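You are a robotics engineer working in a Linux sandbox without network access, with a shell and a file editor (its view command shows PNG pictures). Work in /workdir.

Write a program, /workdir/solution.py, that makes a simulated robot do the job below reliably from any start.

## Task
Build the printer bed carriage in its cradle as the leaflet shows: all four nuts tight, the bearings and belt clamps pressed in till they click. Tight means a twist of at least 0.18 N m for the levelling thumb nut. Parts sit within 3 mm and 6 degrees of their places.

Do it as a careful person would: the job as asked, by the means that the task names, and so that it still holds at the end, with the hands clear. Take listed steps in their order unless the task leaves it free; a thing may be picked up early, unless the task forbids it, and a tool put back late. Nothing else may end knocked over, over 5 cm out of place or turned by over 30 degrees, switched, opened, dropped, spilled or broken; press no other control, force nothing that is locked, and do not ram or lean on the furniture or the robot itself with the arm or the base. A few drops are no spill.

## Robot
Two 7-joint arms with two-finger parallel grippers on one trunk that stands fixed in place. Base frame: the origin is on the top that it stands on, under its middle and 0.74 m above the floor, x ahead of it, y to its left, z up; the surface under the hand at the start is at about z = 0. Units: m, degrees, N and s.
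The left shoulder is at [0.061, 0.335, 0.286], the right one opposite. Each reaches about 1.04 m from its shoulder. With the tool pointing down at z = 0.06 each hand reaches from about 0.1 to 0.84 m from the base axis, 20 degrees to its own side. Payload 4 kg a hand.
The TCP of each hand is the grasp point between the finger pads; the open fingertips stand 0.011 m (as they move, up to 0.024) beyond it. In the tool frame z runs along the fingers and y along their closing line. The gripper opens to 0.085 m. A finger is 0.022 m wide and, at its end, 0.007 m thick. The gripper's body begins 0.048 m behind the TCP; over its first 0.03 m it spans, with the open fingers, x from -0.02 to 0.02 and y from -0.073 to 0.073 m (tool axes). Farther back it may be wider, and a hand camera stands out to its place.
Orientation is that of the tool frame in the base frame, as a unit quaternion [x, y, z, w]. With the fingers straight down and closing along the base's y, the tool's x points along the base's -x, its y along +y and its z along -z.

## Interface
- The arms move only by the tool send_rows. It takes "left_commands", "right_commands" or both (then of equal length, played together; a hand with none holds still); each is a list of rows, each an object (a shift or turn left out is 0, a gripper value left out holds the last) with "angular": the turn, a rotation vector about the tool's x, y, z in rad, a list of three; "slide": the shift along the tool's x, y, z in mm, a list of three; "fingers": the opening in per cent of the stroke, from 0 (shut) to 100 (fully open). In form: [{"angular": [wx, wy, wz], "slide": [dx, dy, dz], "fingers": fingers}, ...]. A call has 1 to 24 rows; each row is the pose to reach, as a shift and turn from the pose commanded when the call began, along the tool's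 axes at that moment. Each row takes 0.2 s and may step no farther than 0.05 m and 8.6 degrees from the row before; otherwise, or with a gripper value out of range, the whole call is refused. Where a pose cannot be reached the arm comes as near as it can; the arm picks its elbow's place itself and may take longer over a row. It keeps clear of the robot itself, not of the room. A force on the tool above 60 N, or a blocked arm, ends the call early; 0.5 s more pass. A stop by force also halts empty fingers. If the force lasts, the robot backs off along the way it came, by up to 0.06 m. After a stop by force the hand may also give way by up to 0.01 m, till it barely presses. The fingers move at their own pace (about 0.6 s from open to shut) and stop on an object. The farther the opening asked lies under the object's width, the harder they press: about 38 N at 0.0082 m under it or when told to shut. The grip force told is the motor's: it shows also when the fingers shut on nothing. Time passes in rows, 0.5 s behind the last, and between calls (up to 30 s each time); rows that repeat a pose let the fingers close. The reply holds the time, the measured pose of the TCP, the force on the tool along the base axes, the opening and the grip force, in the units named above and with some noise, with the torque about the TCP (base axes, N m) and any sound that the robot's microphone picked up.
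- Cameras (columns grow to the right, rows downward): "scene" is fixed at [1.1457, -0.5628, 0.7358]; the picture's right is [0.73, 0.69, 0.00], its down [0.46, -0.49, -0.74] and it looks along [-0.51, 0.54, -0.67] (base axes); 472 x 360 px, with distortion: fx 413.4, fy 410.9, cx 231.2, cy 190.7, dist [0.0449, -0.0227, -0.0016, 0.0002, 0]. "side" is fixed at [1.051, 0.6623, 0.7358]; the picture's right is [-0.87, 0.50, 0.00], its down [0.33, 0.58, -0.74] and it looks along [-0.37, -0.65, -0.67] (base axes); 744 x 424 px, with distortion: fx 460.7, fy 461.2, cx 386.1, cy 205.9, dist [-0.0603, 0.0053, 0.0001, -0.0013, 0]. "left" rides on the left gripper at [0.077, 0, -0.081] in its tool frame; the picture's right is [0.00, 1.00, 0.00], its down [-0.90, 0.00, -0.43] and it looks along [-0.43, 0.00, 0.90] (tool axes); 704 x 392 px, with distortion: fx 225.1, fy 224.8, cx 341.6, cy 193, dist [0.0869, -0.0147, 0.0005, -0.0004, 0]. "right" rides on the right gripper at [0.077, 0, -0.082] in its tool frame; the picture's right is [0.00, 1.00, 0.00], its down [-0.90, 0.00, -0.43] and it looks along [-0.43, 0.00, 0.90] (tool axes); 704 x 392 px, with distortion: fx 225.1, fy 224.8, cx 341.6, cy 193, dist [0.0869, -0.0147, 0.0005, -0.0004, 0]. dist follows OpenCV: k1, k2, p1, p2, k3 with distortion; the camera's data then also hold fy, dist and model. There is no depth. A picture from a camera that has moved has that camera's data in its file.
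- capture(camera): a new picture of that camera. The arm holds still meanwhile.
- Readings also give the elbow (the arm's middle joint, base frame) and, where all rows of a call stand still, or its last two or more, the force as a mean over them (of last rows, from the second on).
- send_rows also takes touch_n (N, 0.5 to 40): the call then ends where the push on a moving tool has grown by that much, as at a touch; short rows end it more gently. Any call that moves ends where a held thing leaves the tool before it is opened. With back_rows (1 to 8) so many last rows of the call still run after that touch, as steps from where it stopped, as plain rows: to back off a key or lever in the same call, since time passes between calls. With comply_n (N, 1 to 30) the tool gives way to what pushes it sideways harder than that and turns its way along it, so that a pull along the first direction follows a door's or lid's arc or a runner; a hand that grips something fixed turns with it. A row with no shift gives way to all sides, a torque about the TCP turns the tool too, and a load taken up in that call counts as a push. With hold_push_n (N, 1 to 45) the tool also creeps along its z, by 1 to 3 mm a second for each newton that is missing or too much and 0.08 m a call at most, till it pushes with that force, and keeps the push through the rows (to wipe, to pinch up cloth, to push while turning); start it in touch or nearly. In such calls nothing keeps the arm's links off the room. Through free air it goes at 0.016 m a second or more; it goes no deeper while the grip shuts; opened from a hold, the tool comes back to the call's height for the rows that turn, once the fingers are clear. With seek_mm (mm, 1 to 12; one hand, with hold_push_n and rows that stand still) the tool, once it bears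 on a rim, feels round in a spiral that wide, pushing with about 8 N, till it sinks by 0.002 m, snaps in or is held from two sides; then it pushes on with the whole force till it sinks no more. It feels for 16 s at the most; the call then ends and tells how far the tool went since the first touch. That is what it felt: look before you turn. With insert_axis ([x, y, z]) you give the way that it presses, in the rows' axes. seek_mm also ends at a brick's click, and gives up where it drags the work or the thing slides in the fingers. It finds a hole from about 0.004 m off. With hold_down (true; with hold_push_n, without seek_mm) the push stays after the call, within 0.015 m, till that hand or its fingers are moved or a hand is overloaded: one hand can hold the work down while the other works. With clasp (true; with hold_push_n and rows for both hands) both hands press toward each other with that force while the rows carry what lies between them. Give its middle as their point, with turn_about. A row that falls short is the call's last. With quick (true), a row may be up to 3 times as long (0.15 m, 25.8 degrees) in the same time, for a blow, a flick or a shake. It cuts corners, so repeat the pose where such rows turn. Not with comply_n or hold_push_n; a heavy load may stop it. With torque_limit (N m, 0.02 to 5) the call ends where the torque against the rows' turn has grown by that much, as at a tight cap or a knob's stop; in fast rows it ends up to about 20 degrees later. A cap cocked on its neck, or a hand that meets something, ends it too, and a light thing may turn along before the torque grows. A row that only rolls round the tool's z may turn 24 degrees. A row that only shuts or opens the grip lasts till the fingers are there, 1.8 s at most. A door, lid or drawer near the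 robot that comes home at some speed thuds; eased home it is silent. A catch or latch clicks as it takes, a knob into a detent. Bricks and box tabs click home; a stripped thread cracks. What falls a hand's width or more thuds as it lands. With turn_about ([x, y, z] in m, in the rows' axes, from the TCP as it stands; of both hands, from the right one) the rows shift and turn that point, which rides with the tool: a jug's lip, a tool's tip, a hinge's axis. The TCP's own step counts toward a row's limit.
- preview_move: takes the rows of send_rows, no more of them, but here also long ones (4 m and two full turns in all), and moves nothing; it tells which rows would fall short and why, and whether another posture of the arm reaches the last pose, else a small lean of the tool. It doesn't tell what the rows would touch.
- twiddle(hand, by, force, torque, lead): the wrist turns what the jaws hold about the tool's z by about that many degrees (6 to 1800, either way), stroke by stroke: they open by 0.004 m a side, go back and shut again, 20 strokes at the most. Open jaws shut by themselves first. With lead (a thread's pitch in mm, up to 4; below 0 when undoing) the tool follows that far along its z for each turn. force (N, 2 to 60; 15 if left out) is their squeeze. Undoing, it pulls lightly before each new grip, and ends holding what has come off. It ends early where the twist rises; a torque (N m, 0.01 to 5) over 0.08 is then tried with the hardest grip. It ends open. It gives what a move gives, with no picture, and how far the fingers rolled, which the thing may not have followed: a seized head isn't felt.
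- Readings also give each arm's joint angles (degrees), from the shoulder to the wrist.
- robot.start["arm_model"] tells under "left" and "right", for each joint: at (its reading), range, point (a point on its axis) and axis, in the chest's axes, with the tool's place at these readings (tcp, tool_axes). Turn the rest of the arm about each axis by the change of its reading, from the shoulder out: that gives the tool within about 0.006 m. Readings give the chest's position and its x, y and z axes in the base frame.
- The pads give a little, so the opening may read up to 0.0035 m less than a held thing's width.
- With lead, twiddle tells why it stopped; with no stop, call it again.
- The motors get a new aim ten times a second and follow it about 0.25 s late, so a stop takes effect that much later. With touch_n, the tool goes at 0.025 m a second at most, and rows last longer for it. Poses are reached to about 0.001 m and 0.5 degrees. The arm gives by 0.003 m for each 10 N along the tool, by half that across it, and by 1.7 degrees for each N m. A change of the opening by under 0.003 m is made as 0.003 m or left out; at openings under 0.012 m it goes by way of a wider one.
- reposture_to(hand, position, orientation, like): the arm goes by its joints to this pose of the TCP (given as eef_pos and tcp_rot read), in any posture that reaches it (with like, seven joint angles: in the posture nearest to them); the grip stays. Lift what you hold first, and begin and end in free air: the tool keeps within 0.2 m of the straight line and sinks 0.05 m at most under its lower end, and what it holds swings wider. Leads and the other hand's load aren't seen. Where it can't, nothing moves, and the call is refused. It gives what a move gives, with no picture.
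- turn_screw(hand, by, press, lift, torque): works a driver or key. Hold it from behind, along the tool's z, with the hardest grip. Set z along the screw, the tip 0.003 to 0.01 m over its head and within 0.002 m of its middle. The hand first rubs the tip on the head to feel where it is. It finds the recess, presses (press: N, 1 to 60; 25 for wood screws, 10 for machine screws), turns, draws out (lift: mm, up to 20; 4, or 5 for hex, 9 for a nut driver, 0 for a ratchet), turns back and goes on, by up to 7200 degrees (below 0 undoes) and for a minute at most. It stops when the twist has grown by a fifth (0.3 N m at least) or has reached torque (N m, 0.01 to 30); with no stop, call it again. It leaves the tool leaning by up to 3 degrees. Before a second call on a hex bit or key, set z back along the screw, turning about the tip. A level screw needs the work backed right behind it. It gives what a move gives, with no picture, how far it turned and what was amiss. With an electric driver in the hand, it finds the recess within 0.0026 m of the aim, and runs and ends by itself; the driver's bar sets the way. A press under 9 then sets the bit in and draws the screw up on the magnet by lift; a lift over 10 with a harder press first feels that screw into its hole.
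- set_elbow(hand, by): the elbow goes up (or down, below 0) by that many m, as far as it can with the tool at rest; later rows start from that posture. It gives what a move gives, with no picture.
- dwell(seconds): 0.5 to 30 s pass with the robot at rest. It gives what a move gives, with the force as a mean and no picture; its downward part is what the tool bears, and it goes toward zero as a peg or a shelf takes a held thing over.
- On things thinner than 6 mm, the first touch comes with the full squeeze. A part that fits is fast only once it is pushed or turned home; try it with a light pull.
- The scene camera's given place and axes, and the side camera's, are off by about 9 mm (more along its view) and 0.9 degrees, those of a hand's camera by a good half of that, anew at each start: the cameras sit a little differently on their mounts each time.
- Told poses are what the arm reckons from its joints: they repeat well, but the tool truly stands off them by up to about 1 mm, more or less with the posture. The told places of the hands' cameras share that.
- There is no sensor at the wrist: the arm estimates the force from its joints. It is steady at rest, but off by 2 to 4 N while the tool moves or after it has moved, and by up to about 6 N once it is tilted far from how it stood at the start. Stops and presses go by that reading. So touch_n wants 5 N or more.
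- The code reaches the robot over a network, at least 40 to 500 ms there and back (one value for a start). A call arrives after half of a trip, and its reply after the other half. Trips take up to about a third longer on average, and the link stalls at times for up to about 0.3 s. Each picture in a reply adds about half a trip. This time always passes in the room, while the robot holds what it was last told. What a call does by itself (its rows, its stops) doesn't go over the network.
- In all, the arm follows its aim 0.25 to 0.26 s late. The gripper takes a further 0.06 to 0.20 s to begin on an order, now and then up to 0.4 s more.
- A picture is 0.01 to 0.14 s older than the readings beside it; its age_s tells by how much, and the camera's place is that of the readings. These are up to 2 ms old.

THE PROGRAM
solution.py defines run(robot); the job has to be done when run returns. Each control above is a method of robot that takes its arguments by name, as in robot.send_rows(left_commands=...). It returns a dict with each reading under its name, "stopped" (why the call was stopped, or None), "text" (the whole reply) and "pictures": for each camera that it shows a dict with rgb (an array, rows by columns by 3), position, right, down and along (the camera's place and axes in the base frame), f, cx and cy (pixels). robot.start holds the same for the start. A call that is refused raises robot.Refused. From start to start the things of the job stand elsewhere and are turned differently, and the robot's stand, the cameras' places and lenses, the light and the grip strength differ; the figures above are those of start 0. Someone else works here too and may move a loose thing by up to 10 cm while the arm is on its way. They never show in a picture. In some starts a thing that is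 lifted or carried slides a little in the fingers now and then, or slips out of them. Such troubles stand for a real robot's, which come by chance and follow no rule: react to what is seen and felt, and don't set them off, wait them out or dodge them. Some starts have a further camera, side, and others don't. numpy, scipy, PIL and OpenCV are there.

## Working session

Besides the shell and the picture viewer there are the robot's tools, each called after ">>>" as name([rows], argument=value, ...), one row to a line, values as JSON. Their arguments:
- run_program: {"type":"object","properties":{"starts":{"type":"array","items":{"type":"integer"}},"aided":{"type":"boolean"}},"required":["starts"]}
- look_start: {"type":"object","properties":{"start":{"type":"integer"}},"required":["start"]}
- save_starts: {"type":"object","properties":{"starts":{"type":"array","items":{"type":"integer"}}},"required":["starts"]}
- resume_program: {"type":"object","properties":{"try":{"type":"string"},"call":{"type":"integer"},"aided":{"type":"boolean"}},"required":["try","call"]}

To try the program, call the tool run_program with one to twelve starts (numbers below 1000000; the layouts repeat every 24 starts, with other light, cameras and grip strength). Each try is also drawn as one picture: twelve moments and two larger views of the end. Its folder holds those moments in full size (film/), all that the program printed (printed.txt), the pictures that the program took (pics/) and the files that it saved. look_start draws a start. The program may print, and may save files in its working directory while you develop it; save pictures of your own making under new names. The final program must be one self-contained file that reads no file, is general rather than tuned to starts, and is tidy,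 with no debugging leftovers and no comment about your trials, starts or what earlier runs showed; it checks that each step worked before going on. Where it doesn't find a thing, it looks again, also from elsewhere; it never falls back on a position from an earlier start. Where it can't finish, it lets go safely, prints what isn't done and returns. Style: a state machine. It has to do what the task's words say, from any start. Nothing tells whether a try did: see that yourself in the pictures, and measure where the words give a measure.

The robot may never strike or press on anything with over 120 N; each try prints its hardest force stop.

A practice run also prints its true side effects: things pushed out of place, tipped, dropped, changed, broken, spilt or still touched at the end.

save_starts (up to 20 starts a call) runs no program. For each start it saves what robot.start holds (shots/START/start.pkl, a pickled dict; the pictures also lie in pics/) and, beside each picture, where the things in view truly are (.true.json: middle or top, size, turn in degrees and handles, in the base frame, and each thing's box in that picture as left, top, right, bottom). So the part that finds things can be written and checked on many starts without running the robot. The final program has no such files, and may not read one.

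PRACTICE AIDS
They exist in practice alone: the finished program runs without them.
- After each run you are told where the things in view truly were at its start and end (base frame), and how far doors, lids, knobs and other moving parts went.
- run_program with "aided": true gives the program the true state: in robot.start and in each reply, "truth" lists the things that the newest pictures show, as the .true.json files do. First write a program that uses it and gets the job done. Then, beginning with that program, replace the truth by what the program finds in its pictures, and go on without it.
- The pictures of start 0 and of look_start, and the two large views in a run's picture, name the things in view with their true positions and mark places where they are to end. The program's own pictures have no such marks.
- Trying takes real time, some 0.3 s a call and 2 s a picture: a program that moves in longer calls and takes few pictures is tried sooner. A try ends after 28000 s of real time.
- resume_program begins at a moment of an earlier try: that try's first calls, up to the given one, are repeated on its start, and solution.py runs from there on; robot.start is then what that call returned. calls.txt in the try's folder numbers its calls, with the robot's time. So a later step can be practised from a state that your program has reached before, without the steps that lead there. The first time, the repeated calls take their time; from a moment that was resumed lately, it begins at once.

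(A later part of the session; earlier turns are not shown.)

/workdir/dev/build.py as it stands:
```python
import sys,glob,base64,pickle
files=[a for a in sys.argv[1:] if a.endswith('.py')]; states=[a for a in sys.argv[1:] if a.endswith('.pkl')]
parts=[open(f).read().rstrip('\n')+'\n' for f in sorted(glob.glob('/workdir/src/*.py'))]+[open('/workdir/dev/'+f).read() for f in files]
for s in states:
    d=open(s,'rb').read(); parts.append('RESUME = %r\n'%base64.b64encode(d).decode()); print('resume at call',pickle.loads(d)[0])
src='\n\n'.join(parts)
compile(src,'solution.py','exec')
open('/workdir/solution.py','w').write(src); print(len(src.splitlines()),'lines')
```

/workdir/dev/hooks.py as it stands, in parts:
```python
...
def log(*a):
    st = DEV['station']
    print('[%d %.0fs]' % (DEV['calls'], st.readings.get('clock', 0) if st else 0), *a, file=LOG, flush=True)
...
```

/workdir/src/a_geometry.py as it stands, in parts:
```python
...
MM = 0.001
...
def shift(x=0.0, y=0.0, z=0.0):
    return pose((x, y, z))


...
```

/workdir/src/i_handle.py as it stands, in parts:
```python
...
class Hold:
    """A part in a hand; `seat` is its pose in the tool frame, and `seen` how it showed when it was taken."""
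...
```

>>> resume_program(try="015_start0", call=550, aided=true)

```text
start 0: the program ran to its end; ended at 1814 s after 264 calls; force stops 0; side effects: none; picture: runs/018_start0/film.png
truly, at the start (base frame, m): heated bed middle [0.745, -0.249, 0.017], turned 92.0 degrees; levelling spring middle [0.621, -0.111, 0.01], turned -41.0 degrees; levelling spring middle [0.575, 0.116, 0.01], turned -86.0 degrees; levelling spring middle [0.595, -0.251, 0.01], turned 16.0 degrees; levelling spring middle [0.542, -0.29, 0.01], turned -25.0 degrees; carriage plate middle [0.687, 0.358, 0.009], turned 1.0 degrees; levelling thumb nut middle [0.493, 0.234, 0.007], turned 101.0 degrees; levelling thumb nut middle [0.474, 0.076, 0.007], turned 55.0 degrees; levelling thumb nut middle [0.498, 0.39, 0.007], turned -35.0 degrees; levelling thumb nut middle [0.517, 0.164, 0.007], turned 167.0 degrees; linear bearing middle [0.472, -0.034, 0.008], turned 153.0 degrees; belt clamp middle [0.839, 0.19, 0.008], turned 72.0 degrees; linear bearing middle [0.491, -0.374, 0.008], turned 101.0 degrees; belt clamp middle [0.565, -0.025, 0.008], turned -10.0 degrees; leaflet middle [0.288, 0.066, 0.133], turned 91.0 degrees; bearing rest middle [0.505, -0.145, 0.006], turned 90.0 degrees
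truly, at the end (base frame, m): heated bed middle [0.69, 0.07, 0.027], turned 89.0 degrees; levelling spring middle [0.625, -0.015, 0.023], turned 48.0 degrees; levelling spring middle [0.629, 0.155, 0.023], turned 166.0 degrees; levelling spring middle [0.753, -0.017, 0.023], turned -70.0 degrees; carriage plate middle [0.691, 0.069, 0.042], turned -91.0 degrees; levelling thumb nut middle [0.754, 0.154, 0.043], turned 47.0 degrees; levelling thumb nut middle [0.752, -0.016, 0.043], turned 76.0 degrees; levelling thumb nut middle [0.628, 0.155, 0.043], turned 165.0 degrees; levelling thumb nut middle [0.626, -0.015, 0.043], turned 96.0 degrees; linear bearing middle [0.647, 0.069, 0.048], turned 89.0 degrees; belt clamp middle [0.69, 0.046, 0.047], turned 89.0 degrees; linear bearing middle [0.735, 0.068, 0.048], turned 89.0 degrees; belt clamp middle [0.691, 0.092, 0.047], turned 89.0 degrees; small stock carton middle [0.26, 0.47, 0.045], turned 90.0 degrees; small stock carton middle [0.26, 0.71, 0.045], turned 87.0 degrees; tapered face pane middle [0.568, 0.876, 0.08], turned 86.0 degrees
The bed carriage is built.
```

```bash
cd /workdir && grep -E "STATE|PLAN|INSERT|TROUBLE|sight|measure|heard|seek|touch" runs/018_start0/log.txt | cut -c1-230
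```

```text
[550 1303s] STATE fit_part linear bearing
[561 1336s] measure linear bearing sup 0.72 n 94 moved (-0.2 -0.1 1.0 | 0.9 1.8 0.8) mid [471.9  -34.51   8.48] yaw 153.7 truth ([0.472, -0.034, 0.008], 153.0, 0)
[561 1336s] PLAN linear bearing left w15 lean 0 0 from [472.11 -34.4   27.05] to [646.6   69.34  67.05] goal 1 cost 1.4 0.1s
[569 1357s] measure linear bearing sup 0.88 n 51 moved (-0.6 -0.4 -0.0 | 0.0 0.0 0.2) mid [471.52 -34.81   7.5 ] yaw -26.9 truth ([0.472, -0.034, 0.008], 153.0, 0)
[575 1364s] send_rows left 6 {'touch_n': 6} [471.8 -34.7  27.2] F [-0.8  1.7  1.6] T [-0.31 -0.02  0.08] w23.3 g0  
[578 1366s] sight linear bearing sup 0.82 n 28 slip (-0.1 0.3 -0.7 | -0.3 0.1 -0.6) true-seat (array([ 0.45, -0.11,  0.5 ]), 1)
[582 1373s] sight linear bearing sup 0.62 n 20 slip (-0.5 -0.5 0.4 | 0.5 0.2 0.2) true-seat (array([ 0.42, -0.33,  0.4 ]), 1)
[582 1373s] measure carriage plate sup 0.57 n 299 moved (-0.2 -0.2 0.0 | -0.0 -0.0 0.2) mid [690.39  68.49  42.  ] yaw -90.7 truth ([0.691, 0.069, 0.042], -91.0, 0)
[588 1381s] send_rows left 9 {'touch_n': 6} [646.4  68.6  66.2] F [0.7 1.1 3. ] T [-0.27  0.28 -0.01] w14.9 g38  
[588 1381s] INSERT linear bearing -0.3 off [ 0.01 -0.39]
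[590 1384s] STATE press_in linear bearing
[595 1396s] send_rows left 23 {'touch_n': 24} [646.8  69.3  79.3] F [-1.3  0.3  1.2] T [-0.08 -0.08 -0.02] w0.0 g28 stopped in row 13 (left hand): the force on the tool changed by as much as was asked; the commanded pose now l {'h
[596 1397s] STATE fit_part linear bearing
[606 1427s] measure linear bearing sup 0.66 n 87 moved (0.0 -0.3 2.1 | -2.9 -0.6 -0.3) mid [ 491.79 -374.14    9.59] yaw 101.5 truth ([0.491, -0.374, 0.008], 101.0, 0)
[606 1427s] PLAN linear bearing left w15 lean 30 30 from [ 490.44 -367.46   29.26] to [734.46  74.54  69.27] goal 0 cost 1.9 0.1s
[615 1451s] measure linear bearing sup 0.97 n 59 moved (-0.1 0.0 0.0 | 0.0 0.0 -0.7) mid [ 491.73 -373.86    7.5 ] yaw -78.9 truth ([0.491, -0.374, 0.008], 101.0, 0)
[620 1458s] send_rows left 7 {'touch_n': 6} [ 490.5 -367.3   29.5] F [-0.2  0.   0.4] T [-0.05  0.06  0.11] w22.8 g0  
[623 1460s] sight linear bearing sup 0.76 n 39 slip (0.9 -0.3 -0.9 | 0.8 -0.7 -0.6) true-seat (array([ 0.41, -0.01,  0.5 ]), 2)
[628 1470s] sight linear bearing sup 0.31 n 13 slip (0.3 0.4 -1.0 | -0.6 0.5 0.1) true-seat (array([ 0.21,  0.38, -0.3 ]), 3)
[628 1470s] measure carriage plate sup 0.77 n 249 moved (-0.1 -0.0 0.0 | -0.0 -0.0 -0.0) mid [690.24  68.46  42.  ] yaw -90.7 truth ([0.691, 0.069, 0.042], -91.0, 0)
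[634 1478s] send_rows left 9 {'touch_n': 6} [734.7  74.1  69.6] F [-2.3  1.7  6.2] T [-0.06 -0.04  0.3 ] w15.1 g38  
[634 1478s] INSERT linear bearing -0.0 off [ 0.46 -0.41]
[636 1481s] STATE press_in linear bearing
[642 1496s] send_rows left 23 {'touch_n': 24} [738.3  68.8  81. ] F [-2.6  0.   3.7] T [-0.02 -0.04  0.12] w0.0 g28 stopped in row 13 (left hand): the force on the tool changed by as much as was asked; the commanded pose now l {'h
[643 1497s] STATE fit_part belt clamp
[652 1517s] measure belt clamp sup 0.99 n 89 moved (-0.0 -0.2 -0.4 | -2.5 0.8 0.2) mid [838.63 189.53   7.56] yaw 73.2 truth ([0.839, 0.19, 0.008], 72.0, 90)
[652 1517s] PLAN belt clamp left w18 lean 23 22 from [834.06 191.12  28.81] to [547.79 294.    28.81] goal None cost 5.3 0.9s
[656 1523s] measure belt clamp sup 1.00 n 40 moved (-0.4 0.3 -0.0 | 0.0 0.0 -0.2) mid [838.2  189.97   8.  ] yaw 72.8 truth ([0.839, 0.19, 0.008], 72.0, 90)
[661 1529s] send_rows left 6 {'touch_n': 6} [833.7 191.1  28.7] F [-2.7  1.8  1.4] T [-0.32 -0.14  0.08] w25.9 g0  
[664 1531s] sight belt clamp sup 1.00 n 21 slip (0.1 0.0 -0.0 | -0.1 0.9 0.1) true-seat (array([0.86, 0.22, 0.  ]), 90)
[669 1542s] sight belt clamp sup 1.00 n 22 slip (0.2 0.0 0.7 | -0.1 -1.4 0.2) true-seat (array([ 0.63, -0.78, -0.2 ]), 90)
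[675 1550s] send_rows left 8 {'touch_n': 6} [548.2 293.7  28.5] F [-2.5  0.   5.9] T [ 0.01 -0.18  0.1 ] w18.0 g38  
[677 1552s] PLAN belt clamp right w18 lean 55 -35 from [555.7  272.26  25.04] to [455.34 -34.51  28.35] goal None cost 3.6 0.7s
[685 1577s] measure belt clamp sup 0.93 n 40 moved (0.6 -1.2 -0.0 | 0.0 0.0 -0.1) mid [549.97 288.32   8.  ] yaw 19.9 truth ([0.55, 0.289, 0.008], 19.0, 90)
[689 1583s] send_rows right 6 {'touch_n': 6} [556.7 271.3  26.6] F [-0.6  0.6  4.2] T [-0.59 -0.29  0.22] w25.9 g0  
[692 1585s] sight belt clamp sup 1.00 n 26 slip (-0.2 -0.1 0.2 | 0.3 0.9 -0.2) true-seat (array([-0.6 ,  1.16, -0.16]), 90)
[697 1594s] sight belt clamp sup 0.96 n 25 slip (-0.1 -0.0 -0.0 | 0.2 0.1 -0.3) true-seat (array([ 0.51,  0.64, -1.27]), 1)
[703 1602s] send_rows right 9 {'touch_n': 6} [456.  -32.6  29.5] F [1.  0.6 6.7] T [-0.03  0.14  0.2 ] w18.0 g38  
[705 1605s] PLAN belt clamp left w18 lean 7 8 from [450.04 -49.06  38.19] to [688.4   45.48  75.19] goal 0 cost 1.4 0.5s
[714 1627s] measure belt clamp sup 1.00 n 39 moved (-0.3 0.8 -0.0 | 0.0 -0.0 -0.6) mid [449.25 -49.73  10.  ] yaw 159.4 truth ([0.45, -0.05, 0.01], -20.0, 0)
[717 1632s] send_rows left 7 {'touch_n': 6} [449.4 -48.4  38. ] F [1.5 0.4 2.8] T [-0.09  0.24  0.01] w25.9 g0  
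[720 1634s] sight belt clamp sup 0.50 n 12 slip (-0.4 0.0 -1.2 | -0.3 1.6 0.3) true-seat (array([0.12, 0.58, 0.  ]), 0)
[724 1642s] sight belt clamp sup 1.00 n 22 slip (0.4 0.0 0.8 | 0.1 -2.8 -0.2) true-seat (array([-0.53, -0.21,  0.8 ]), 0)
[724 1642s] measure carriage plate sup 0.88 n 369 moved (0.1 0.0 0.0 | 0.0 -0.0 0.1) mid [690.36  68.5   42.  ] yaw -90.6 truth ([0.691, 0.069, 0.042], -91.0, 0)
[730 1650s] send_rows left 10 {'touch_n': 6} [689.3  45.3  76. ] F [-0.7  2.2  4. ] T [-0.22  0.16  0.  ] w18.0 g37  
[730 1650s] INSERT belt clamp 1.1 off [ 0.51 -0.18]
[732 1653s] STATE press_in belt clamp
[736 1662s] send_rows left 23 {'touch_n': 24} [694.9  38.6  82.5] F [-0.4 -0.1  3. ] T [ 0.08  0.23 -0.08] w0.0 g31 stopped in row 13 (left hand): the force on the tool changed by as much as was asked; the commanded pose now l {'h
[737 1664s] STATE fit_part belt clamp
[749 1699s] measure belt clamp sup 0.98 n 82 moved (0.1 -0.0 0.2 | -0.1 -0.6 -0.1) mid [564.14 -25.61   8.21] yaw -8.8 truth ([0.565, -0.025, 0.008], -10.0, 90)
[749 1699s] PLAN belt clamp right w18 lean -40 50 from [561.62 -41.55  27.81] to [529.41 349.68  26.15] goal None cost 4.3 0.7s
[755 1711s] measure belt clamp sup 0.95 n 41 moved (-0.3 0.3 -0.0 | -0.0 0.0 0.8) mid [563.93 -25.35   8.  ] yaw 172.0 truth ([0.565, -0.025, 0.008], -10.0, 90)
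[761 1718s] send_rows right 6 {'touch_n': 6} [561.9 -41.   28.3] F [ 1.2 -0.3  2.6] T [-0.26  0.16  0.49] w25.9 g0  
[764 1720s] sight belt clamp sup 0.66 n 23 slip (-1.0 0.0 0.2 | -0.1 -0.6 0.1) true-seat (array([-0.02,  0.4 , -0.07]), 90)
[770 1735s] sight belt clamp sup 1.00 n 34 slip (-0.3 0.1 0.8 | -0.2 -0.3 0.1) true-seat (array([-0.09,  0.17,  0.18]), 0)
[776 1742s] send_rows right 9 {'touch_n': 6} [529.8 349.8  26.1] F [ 1.3 -0.6  3.2] T [ 0.03 -0.03  0.45] w18.0 g37  
[778 1745s] PLAN belt clamp left w18 lean 8 8 from [529.41 367.94  38.19] to [689.06  91.51  75.19] goal 0 cost 1.4 0.4s
[786 1769s] measure belt clamp sup 0.95 n 37 moved (0.7 0.6 -0.0 | -0.0 0.0 0.5) mid [530.08 370.05  10.  ] yaw 0.5 truth ([0.53, 0.37, 0.01], -180.0, 0)
[792 1776s] send_rows left 6 {'touch_n': 6} [529.9 368.7  38.2] F [ 0.7  1.  -0.1] T [-0.29  0.18 -0.12] w25.9 g0  
[795 1778s] sight belt clamp sup 1.00 n 24 slip (0.7 0.0 1.1 | 0.0 -3.5 -0.1) true-seat (array([ 0.24, -0.15, -0.01]), 0)
[799 1785s] sight belt clamp sup 1.00 n 24 slip (-0.4 -0.0 0.0 | 0.1 0.5 -0.0) true-seat (array([-0.27, -0.29, -0.3 ]), 0)
[799 1785s] measure carriage plate sup 0.91 n 355 moved (-0.1 0.2 0.0 | -0.0 -0.0 -0.1) mid [690.22  68.67  42.  ] yaw -90.8 truth ([0.691, 0.069, 0.042], -91.0, 0)
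[805 1794s] send_rows left 11 {'touch_n': 6} [688.8  91.8  76.8] F [0.1 0.5 2.5] T [-0.16  0.23  0.11] w18.0 g38 stopped in row 11 (left hand): the force on the tool changed by as much as was asked; the commanded pose now l {'stop
[805 1794s] INSERT belt clamp 1.5 off [-0.25  0.15]
[807 1797s] STATE press_in belt clamp
[811 1805s] send_rows left 23 {'touch_n': 24} [691.   91.4  81.2] F [-0.9  0.5  2.2] T [-0.06  0.28 -0.07] w0.0 g30 stopped in row 13 (left hand): the force on the tool changed by as much as was asked; the commanded pose now l {'h
[812 1806s] STATE finish None
```

View /workdir/runs/018_start0/film.png

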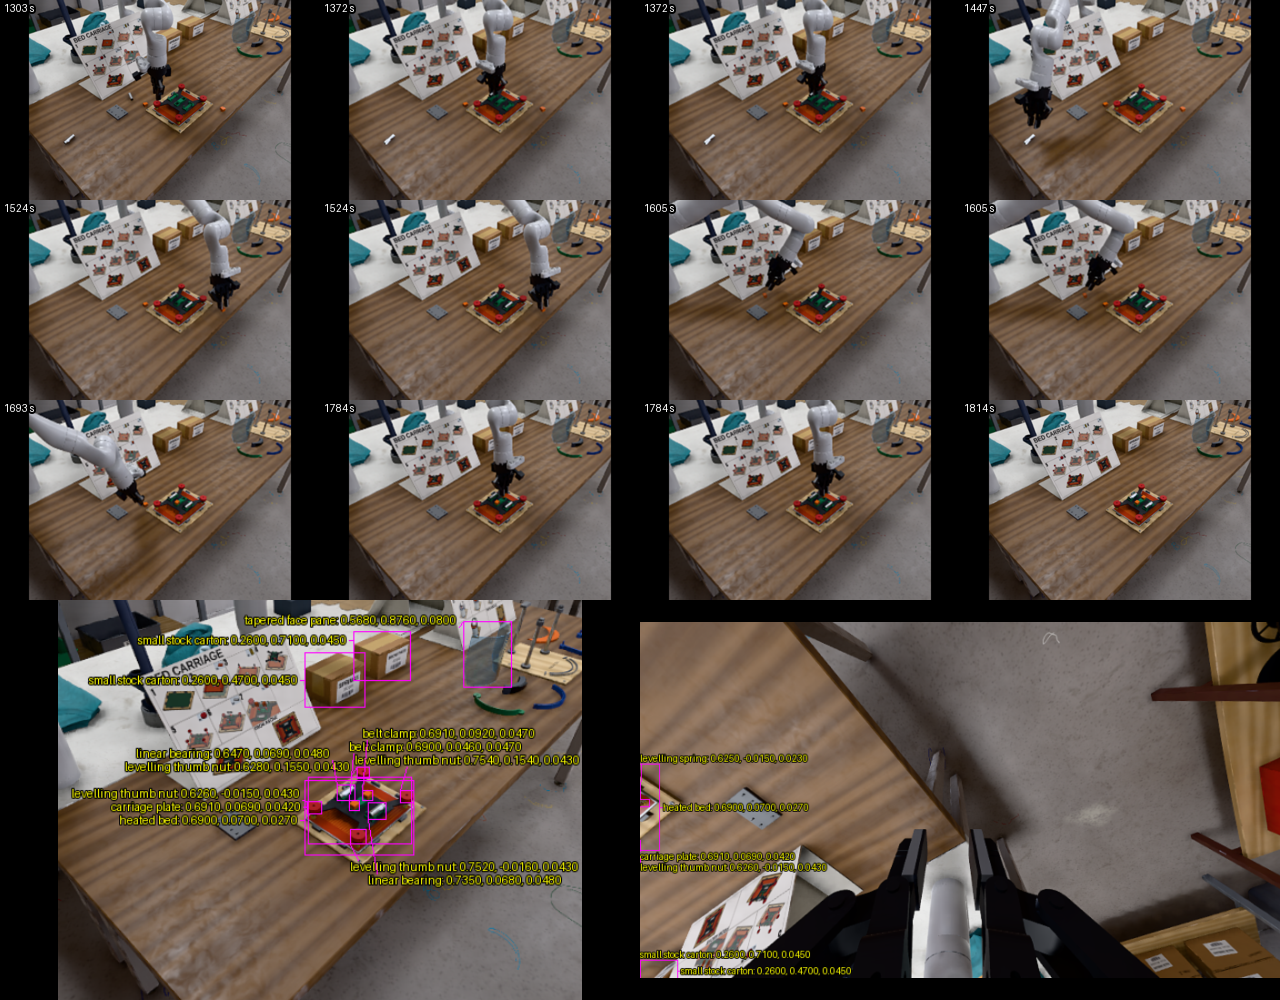

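```bash
cd /workdir
cat > dev/x_off.py <<'EOF'
_ins2 = Hold.insert
RNG = np.random.default_rng(1)
def _off_insert(self, place, depth):
    a = RNG.uniform(0, 6.28); r = {'heated bed': 2.2, 'levelling spring': 2.8, 'carriage plate': 1.8, 'thumb nut': 2.0, 'linear bearing': 2.5, 'belt clamp': 2.2}[self.part.kind.name] * MM
    log('OFFSET', r * np.cos(a) * 1e3, r * np.sin(a) * 1e3)
    return _ins2(self, shift(r * np.cos(a), r * np.sin(a)) @ place, depth)
Hold.insert = _off_insert
EOF
python3 dev/build.py hooks.py x_job.py x_off.py
```

```text
1856 lines
```

>>> run_program(starts=[0], aided=true)

```text
start 0: the program ran to its end; ended at 2068 s after 900 calls; force stops 0; side effects: none; picture: runs/019_start0/film.png
truly, at the start (base frame, m): heated bed middle [0.745, -0.249, 0.017], turned 92.0 degrees; levelling spring middle [0.621, -0.111, 0.01], turned -41.0 degrees; levelling spring middle [0.575, 0.116, 0.01], turned -86.0 degrees; levelling spring middle [0.595, -0.251, 0.01], turned 16.0 degrees; levelling spring middle [0.542, -0.29, 0.01], turned -25.0 degrees; carriage plate middle [0.687, 0.358, 0.009], turned 1.0 degrees; levelling thumb nut middle [0.493, 0.234, 0.007], turned 101.0 degrees; levelling thumb nut middle [0.474, 0.076, 0.007], turned 55.0 degrees; levelling thumb nut middle [0.498, 0.39, 0.007], turned -35.0 degrees; levelling thumb nut middle [0.517, 0.164, 0.007], turned 167.0 degrees; linear bearing middle [0.472, -0.034, 0.008], turned 153.0 degrees; belt clamp middle [0.839, 0.19, 0.008], turned 72.0 degrees; linear bearing middle [0.491, -0.374, 0.008], turned 101.0 degrees; belt clamp middle [0.565, -0.025, 0.008], turned -10.0 degrees; leaflet middle [0.288, 0.066, 0.133], turned 91.0 degrees; bearing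 rest middle [0.505, -0.145, 0.006], turned 90.0 degrees
truly, at the end (base frame, m): heated bed middle [0.691, 0.069, 0.027], turned 90.0 degrees; levelling spring middle [0.627, -0.015, 0.023], turned -100.0 degrees; levelling spring middle [0.629, 0.154, 0.023], turned -175.0 degrees; levelling spring middle [0.755, 0.154, 0.023], turned 0.0 degrees; levelling spring middle [0.753, -0.017, 0.023], turned -72.0 degrees; carriage plate middle [0.691, 0.07, 0.042], turned -91.0 degrees; levelling thumb nut middle [0.754, 0.154, 0.043], turned 167.0 degrees; levelling thumb nut middle [0.753, -0.016, 0.043], turned -41.0 degrees; levelling thumb nut middle [0.628, 0.155, 0.043], turned 163.0 degrees; levelling thumb nut middle [0.627, -0.015, 0.043], turned 97.0 degrees; linear bearing middle [0.472, -0.034, 0.008], turned 153.0 degrees; belt clamp middle [0.839, 0.19, 0.008], turned 72.0 degrees; linear bearing middle [0.647, 0.07, 0.048], turned 89.0 degrees; belt clamp middle [0.565, -0.025, 0.008], turned -10.0 degrees; bearing rest middle [0.505, -0.145, 0.006], turned 90.0 degrees; leaflet middle [0.288, 0.066, 0.133], turned 91.0 degrees
Trouble: send_rows was refused: 42 is not a number from 0.5 to 40.
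Trouble: send_rows was refused: 42 is not a number from 0.5 to 40.
Trouble: send_rows was refused: 42 is not a number from 0.5 to 40.
Trouble: send_rows was refused: 42 is not a number from 0.5 to 40.
Trouble: send_rows was refused: 42 is not a number from 0.5 to 40.
Trouble: send_rows was refused: 42 is not a number from 0.5 to 40.
Trouble: send_rows was refused: 42 is not a number from 0.5 to 40.
too many
```

```bash
cd /workdir; grep -E "OFFSET|INSERT|TROUBLE|seek|TIGHTEN" runs/019_start0/log.txt | cut -c1-420
```

```text
[72 134s] OFFSET -2.194197183588305 -0.1596831848791568
[78 142s] INSERT heated bed 0.2 off [ 1.73 -0.4 ]
[99 169s] OFFSET 2.6628595650891316 -0.8655512328067713
[103 180s] send_rows right 3 {'seek_mm': 3, 'hold_push_n': 8, 'insert_axis': [0.001733806626504536, -0.0009990410007232446, 0.9999979979138266]} [624.9 -14.4  44.7] F [ 1.4 -1.1  0.7] T [0.17 0.21 0.27] w12.0 g38 stopped in row 3 (right hand): it sank and bears again, or is held from two sides; the commanded pose is now t {'the right tool went since the first touch': [-0.0039, 0.0019, -0.0309], 'stopped in row 3 (rig
[103 180s] INSERT levelling spring -0.1 off [-3.22  2.23]
[127 219s] OFFSET 1.7288096829726685 2.202547861014589
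[134 233s] send_rows left 3 {'seek_mm': 3, 'hold_push_n': 8, 'insert_axis': [-0.007066043634866926, 0.0014184028783591801, 0.9999740292430723]} [625.1 154.6  44. ] F [-1.4 -0.1  2.5] T [ 0.03 -0.08  0.02] w12.0 g38 stopped in row 3 (left hand): it sank and bears again, or is held from two sides; the commanded pose is now th {'the left tool went since the first touch': [-0.0038, -0.0015, -0.0309], 'stopped in row 3 (l
[134 233s] INSERT levelling spring -0.0 off [-2.65 -1.37]
[154 267s] OFFSET 2.6528253005161515 -0.8958336480292474
[161 281s] send_rows right 3 {'seek_mm': 3, 'hold_push_n': 8, 'insert_axis': [-0.2568234468725579, 0.0008934692792485627, 0.9664579239931483]} [748.9 -15.2  46.6] F [1.3 0.  1.5] T [0.15 0.2  0.2 ] w11.5 g38 stopped in row 3 (right hand): it sank and bears again, or is held from two sides; the commanded pose is now t {'the right tool went since the first touch': [-0.0043, 0.0029, -0.031], 'stopped in row 3 (right han
[161 281s] INSERT levelling spring 0.1 off [-3.23  2.92]
[188 330s] OFFSET -1.0580633383040616 2.5923930975330234
[191 338s] send_rows left 3 {'seek_mm': 3, 'hold_push_n': 8, 'insert_axis': [-0.38070335311599424, -0.00027608365334697016, 0.9246971832465237]} [750.2 161.7  46.8] F [1.2 0.6 4.4] T [ 0.04  0.29 -0.01] w12.0 g37 stopped in row 3 (left hand): it sank and bears again, or is held from two sides; the commanded pose is now th {'the left tool went since the first touch': [-0.0003, -0.0012, -0.0309], 'stopped in row 3 (lef
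[191 338s] INSERT levelling spring 0.0 off [ 1.23 -1.47]
[210 369s] OFFSET -1.5940043301551183 0.836152016948314
[214 375s] INSERT carriage plate 0.6 off [0.56 0.01]
[247 436s] OFFSET 0.933448637591323 -1.7688057103534305
[254 453s] send_rows right 3 {'seek_mm': 3, 'hold_push_n': 8, 'insert_axis': [-0.3826834323650902, -1.0185170486482546e-16, 0.9238795325112877]} [751.5 -19.3  69.2] F [-2.2 -1.1  2.2] T [-0.03 -0.07  0.1 ] w30.7 g37 stopped in row 3 (right hand): it sank and bears again, or is held from two sides; the commanded pose is now t {'the right tool went since the first touch': [-0.0013, 0.0009, -0.0025], 'stopped in row 3 (
[254 453s] INSERT thumb nut -0.5 off [-0.26  1.13]
[334 698s] TIGHTEN right span 90 turns 6.8 twist -2 -4 16 -5 5 4 -3 -17 -6 3 18 -4 -8 14 27 -10 4 -2 -3 1 8 12 -7 6 54 29 64 | loaded 7 18 5 8 1 13 -3 2 7 -5 13 16 -3 17 30 12 22 8 12 21 26 31 13 19 61 43 66
[362 754s] OFFSET -1.6818326538358555 1.082330321339767
[369 771s] send_rows left 3 {'seek_mm': 3, 'hold_push_n': 8, 'insert_axis': [0.0010389817978381298, -0.007928230334272496, 0.9999680313292971]} [625.3 153.9  67.6] F [0.4 0.2 0.3] T [-0.14  0.07  0.01] w30.5 g38 stopped in row 3 (left hand): it sank and bears again, or is held from two sides; the commanded pose is now th {'the left tool went since the first touch': [-0.0002, -0.0023, -0.0025], 'stopped in row 3 (left
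[369 771s] INSERT thumb nut -0.1 off [ 0.27 -2.84]
[463 1058s] TIGHTEN left span 120 turns 8.0 twist 4 7 -3 -3 8 7 3 4 7 4 9 -4 3 -5 2 2 7 13 32 43 19 47 45 62 | loaded -2 -1 -9 2 0 7 -8 2 -2 -17 0 -15 1 -2 -4 -3 2 3 28 43 22 39 40 42
[488 1095s] OFFSET -1.9047551568162477 -0.6098424325855918
[494 1102s] INSERT thumb nut 0.3 off [0.5  0.37]
[572 1340s] TIGHTEN left span 120 turns 6.7 twist 1 -5 3 24 13 -10 12 6 2 -4 8 12 -11 6 6 2 9 24 42 52 | loaded 9 7 -5 16 15 -7 22 16 15 4 17 15 -7 6 11 23 9 25 62 63
[599 1381s] OFFSET 1.9701210427638263 0.3444170101187992
[606 1399s] send_rows left 3 {'seek_mm': 3, 'hold_push_n': 8, 'insert_axis': [8.398175271364706e-20, -1.2212238984219936e-16, 1.0000000000000002]} [626.9 -15.6  67.4] F [-0.1  0.6  1.1] T [-0.11  0.38  0.02] w30.5 g38 stopped in row 3 (left hand): it sank and bears again, or is held from two sides; the commanded pose is now th {'the left tool went since the first touch': [-0.0017, -0.0007, -0.0026], 'stopped in row 3
[606 1399s] INSERT thumb nut -0.2 off [-1.3  -1.16]
[688 1649s] TIGHTEN left span 120 turns 7.0 twist -2 1 6 1 2 3 -1 4 -3 0 2 -2 2 -8 0 2 -4 10 46 43 41 | loaded 1 1 -1 -3 3 1 -3 -11 -6 -2 10 -4 1 -8 -1 -3 -5 15 38 40 44
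[720 1714s] OFFSET 0.049180182636645434 -2.4995162151176027
[726 1724s] send_rows right 3 {'seek_mm': 3, 'hold_push_n': 8, 'insert_axis': [0.25785620191774705, -0.000321588688068114, 0.9661832516211764]} [645.2  68.3  68.4] F [1.7 0.2 1.3] T [-0.1   0.13  0.49] w14.9 g38 stopped in row 3 (right hand): it sank and bears again, or is held from two sides; the commanded pose is now t {'the right tool went since the first touch': [-0.0006, 0.0034, -0.0045], 'heard': 'snap', 'stopp
[726 1724s] INSERT linear bearing 0.0 off [-0.16  3.57]
[736 1744s] TROUBLE send_rows was refused: 42 is not a number from 0.5 to 40
[765 1807s] TROUBLE send_rows was refused: 42 is not a number from 0.5 to 40
[791 1858s] TROUBLE send_rows was refused: 42 is not a number from 0.5 to 40
[818 1910s] TROUBLE send_rows was refused: 42 is not a number from 0.5 to 40
[846 1964s] TROUBLE send_rows was refused: 42 is not a number from 0.5 to 40
[874 2017s] TROUBLE send_rows was refused: 42 is not a number from 0.5 to 40
[900 2068s] TROUBLE send_rows was refused: 42 is not a number from 0.5 to 40
```

```bash
cd /workdir && ls -l --time-style=full-iso runs/019_start0/state_c* runs/019_start0/view00[1-3].pkl | awk '{print $7,$9}' | sed 's/runs.019_start0.//' | head -30; ls -ld --time-style=full-iso runs/008_* runs/01[5-9]* | awk '{print $7,$9}'; sed -n '255,268p' runs/019_start0/calls.txt | cut -c1-150; grep -E "^\[(25[5-9]|26[0-6]) " runs/019_start0/log.txt | cut -c1-160; nproc; free -g
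```

```text
14:37:32.846573736 state_c0055.pkl
14:38:03.235668412 state_c0082.pkl
14:38:35.631740674 state_c0107.pkl
14:39:19.006965748 state_c0138.pkl
14:39:59.669922923 state_c0165.pkl
14:40:44.781265459 state_c0195.pkl
14:41:18.620213672 state_c0218.pkl
14:46:37.104451640 state_c0336.pkl
14:52:12.342379970 state_c0465.pkl
14:57:00.069073038 state_c0574.pkl
15:02:27.287340423 state_c0690.pkl
15:03:25.487128171 state_c0728.pkl
15:04:10.972318874 state_c0754.pkl
15:04:57.603378157 state_c0780.pkl
15:05:45.639372585 state_c0807.pkl
15:06:32.836850603 state_c0835.pkl
15:07:19.131985326 state_c0863.pkl
15:08:04.770922630 state_c0889.pkl
14:36:31.227586733 view001.pkl
14:36:34.211101157 view002.pkl
14:36:38.456989464 view003.pkl
13:01:47.861078158 runs/008_start1
13:01:55.245078470 runs/008_start10
13:02:03.085078800 runs/008_start12
13:02:11.265079145 runs/008_start15
13:02:19.133079477 runs/008_start19
13:02:27.093079813 runs/008_start21
13:02:34.969080145 runs/008_start22
13:02:42.973080483 runs/008_start5
13:02:51.097080825 runs/008_start6
13:02:58.873081153 runs/008_start9
14:01:46.709229952 runs/015_start0
14:17:39.149270124 runs/016_start0
14:26:08.425291604 runs/017_start0
14:34:56.893313894 runs/018_start0
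15:09:27.601401233 runs/019_start0
255 456.2 s send_rows
256 457.2 s send_rows
257 462.1 s send_rows
258 465.3 s send_rows
259 466.2 s send_rows
260 471.2 s send_rows
261 474.6 s send_rows
262 475.5 s send_rows
263 480.5 s send_rows
264 483.8 s send_rows
265 484.8 s send_rows
266 489.7 s send_rows
267 492.9 s send_rows
268 493.9 s send_rows
[255 456s] send_rows right 12  [748.6 -14.2  69.4] F [-1.9  0.2  3.3] T [-0.04  0.25  0.07] w30.7 g38  
[256 457s] send_rows right 1  [748.9 -13.6  68. ] F [1.3 1.6 0. ] T [-0.17  0.29  0.09] w39.1 g0  
[257 462s] send_rows right 22  [751.8 -18.9  69.9] F [1.5 0.2 1.3] T [-0.09  0.24  0.2 ] w39.1 g0  
[258 465s] send_rows right 12  [749.2 -14.6  68.8] F [ 0.5 -1.4  3.4] T [0.41 0.2  0.18] w30.7 g38  
[259 466s] send_rows right 1  [748.3 -13.9  67.3] F [ 1.8 -1.5 -0.5] T [0.23 0.1  0.22] w39.1 g0  
[260 471s] send_rows right 22  [752.2 -20.4  68.3] F [ 0.7 -0.3 -1.5] T [0.21 0.16 0.23] w39.1 g0  
[261 475s] send_rows right 12  [748.5 -14.4  68.3] F [1.5 0.2 2.8] T [-0.04  0.36  0.05] w30.7 g38  
[262 476s] send_rows right 1  [748.8 -13.2  67.1] F [1.  2.4 0.9] T [-0.35  0.17 -0.11] w39.1 g0  
[263 480s] send_rows right 22  [752.2 -19.6  68.4] F [ 1.  -0.3 -0.4] T [0.14 0.13 0.22] w39.1 g0  
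[264 484s] send_rows right 12  [748.5 -14.3  68.7] F [ 0.7 -2.1  3. ] T [0.05 0.28 0.08] w30.7 g38  
[265 485s] send_rows right 1  [748.4 -14.1  67.1] F [1.8 0.1 0.7] T [0.04 0.32 0.13] w39.1 g0  
[266 490s] send_rows right 22  [752.  -19.4  68.7] F [ 2.   0.2 -0.3] T [0.01 0.26 0.15] w39.1 g0  
2
               total        used        free      shared  buff/cache   available
Mem:               3           0           3           0           0           3
Swap:              0           0           0
```

```bash
cd /workdir && for d in runs/008_*; do echo $d $(ls -l --time-style=full-iso $d/view001.pkl $d/info.pkl | awk '{print substr($7,1,8)}'); done; ps aux --sort=-%cpu | head -5 | cut -c1-200
```

```text
runs/008_start1 12:51:25 12:50:55
runs/008_start10 12:51:29 12:50:57
runs/008_start12 12:51:11 12:50:41
runs/008_start15 12:51:26 12:50:57
runs/008_start19 12:51:09 12:50:40
runs/008_start21 12:51:11 12:50:40
runs/008_start22 12:51:35 12:51:08
runs/008_start5 12:51:27 12:50:56
runs/008_start6 12:51:38 12:51:11
runs/008_start9 12:51:13 12:50:42
USER       PID %CPU %MEM    VSZ   RSS TTY      STAT START   TIME COMMAND
root         1  0.3  0.3  65428 13284 ?        S<Ll 12:19   0:32 /process_api --firecracker-init --addr 0.0.0.0:2024 --max-ws-buffer-size 32768 --block-local-connections --log-vsock-port 5002 --contro
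root      1499  0.2  0.0      0     0 ?        I    12:41   0:21 [kdamond.0]
root      3602  0.0  0.0      0     0 ?        I    14:34   0:00 [kworker/0:2-events]
```

```bash
cd /workdir && for d in runs/008_start1 runs/008_start9 runs/008_start22; do echo $d $(ls -l --time-style=full-iso $d/view*.pkl $d/printed.txt $d/film.png | awk '{print substr($7,1,8)}'); tail -1 $d/calls.txt; done
```

```text
runs/008_start1 00:00:00 12:51:25 12:50:55 12:50:57 12:50:59 12:51:02 12:51:03 12:51:07 12:51:08 12:51:14 12:51:15 12:51:17 12:51:19 12:51:20 12:51:23 12:51:25
44 101.7 s capture
runs/008_start9 00:00:00 12:51:13 12:50:42 12:50:43 12:50:45 12:50:48 12:50:49 12:50:52 12:50:54 12:51:00 12:51:02 12:51:04 12:51:07 12:51:09 12:51:12 12:51:13
43 113.0 s capture
runs/008_start22 00:00:00 12:51:35 12:51:08 12:51:10 12:51:12 12:51:14 12:51:15 12:51:18 12:51:20 12:51:25 12:51:27 12:51:29 12:51:31 12:51:32 12:51:34 12:51:35
42 102.2 s capture
```

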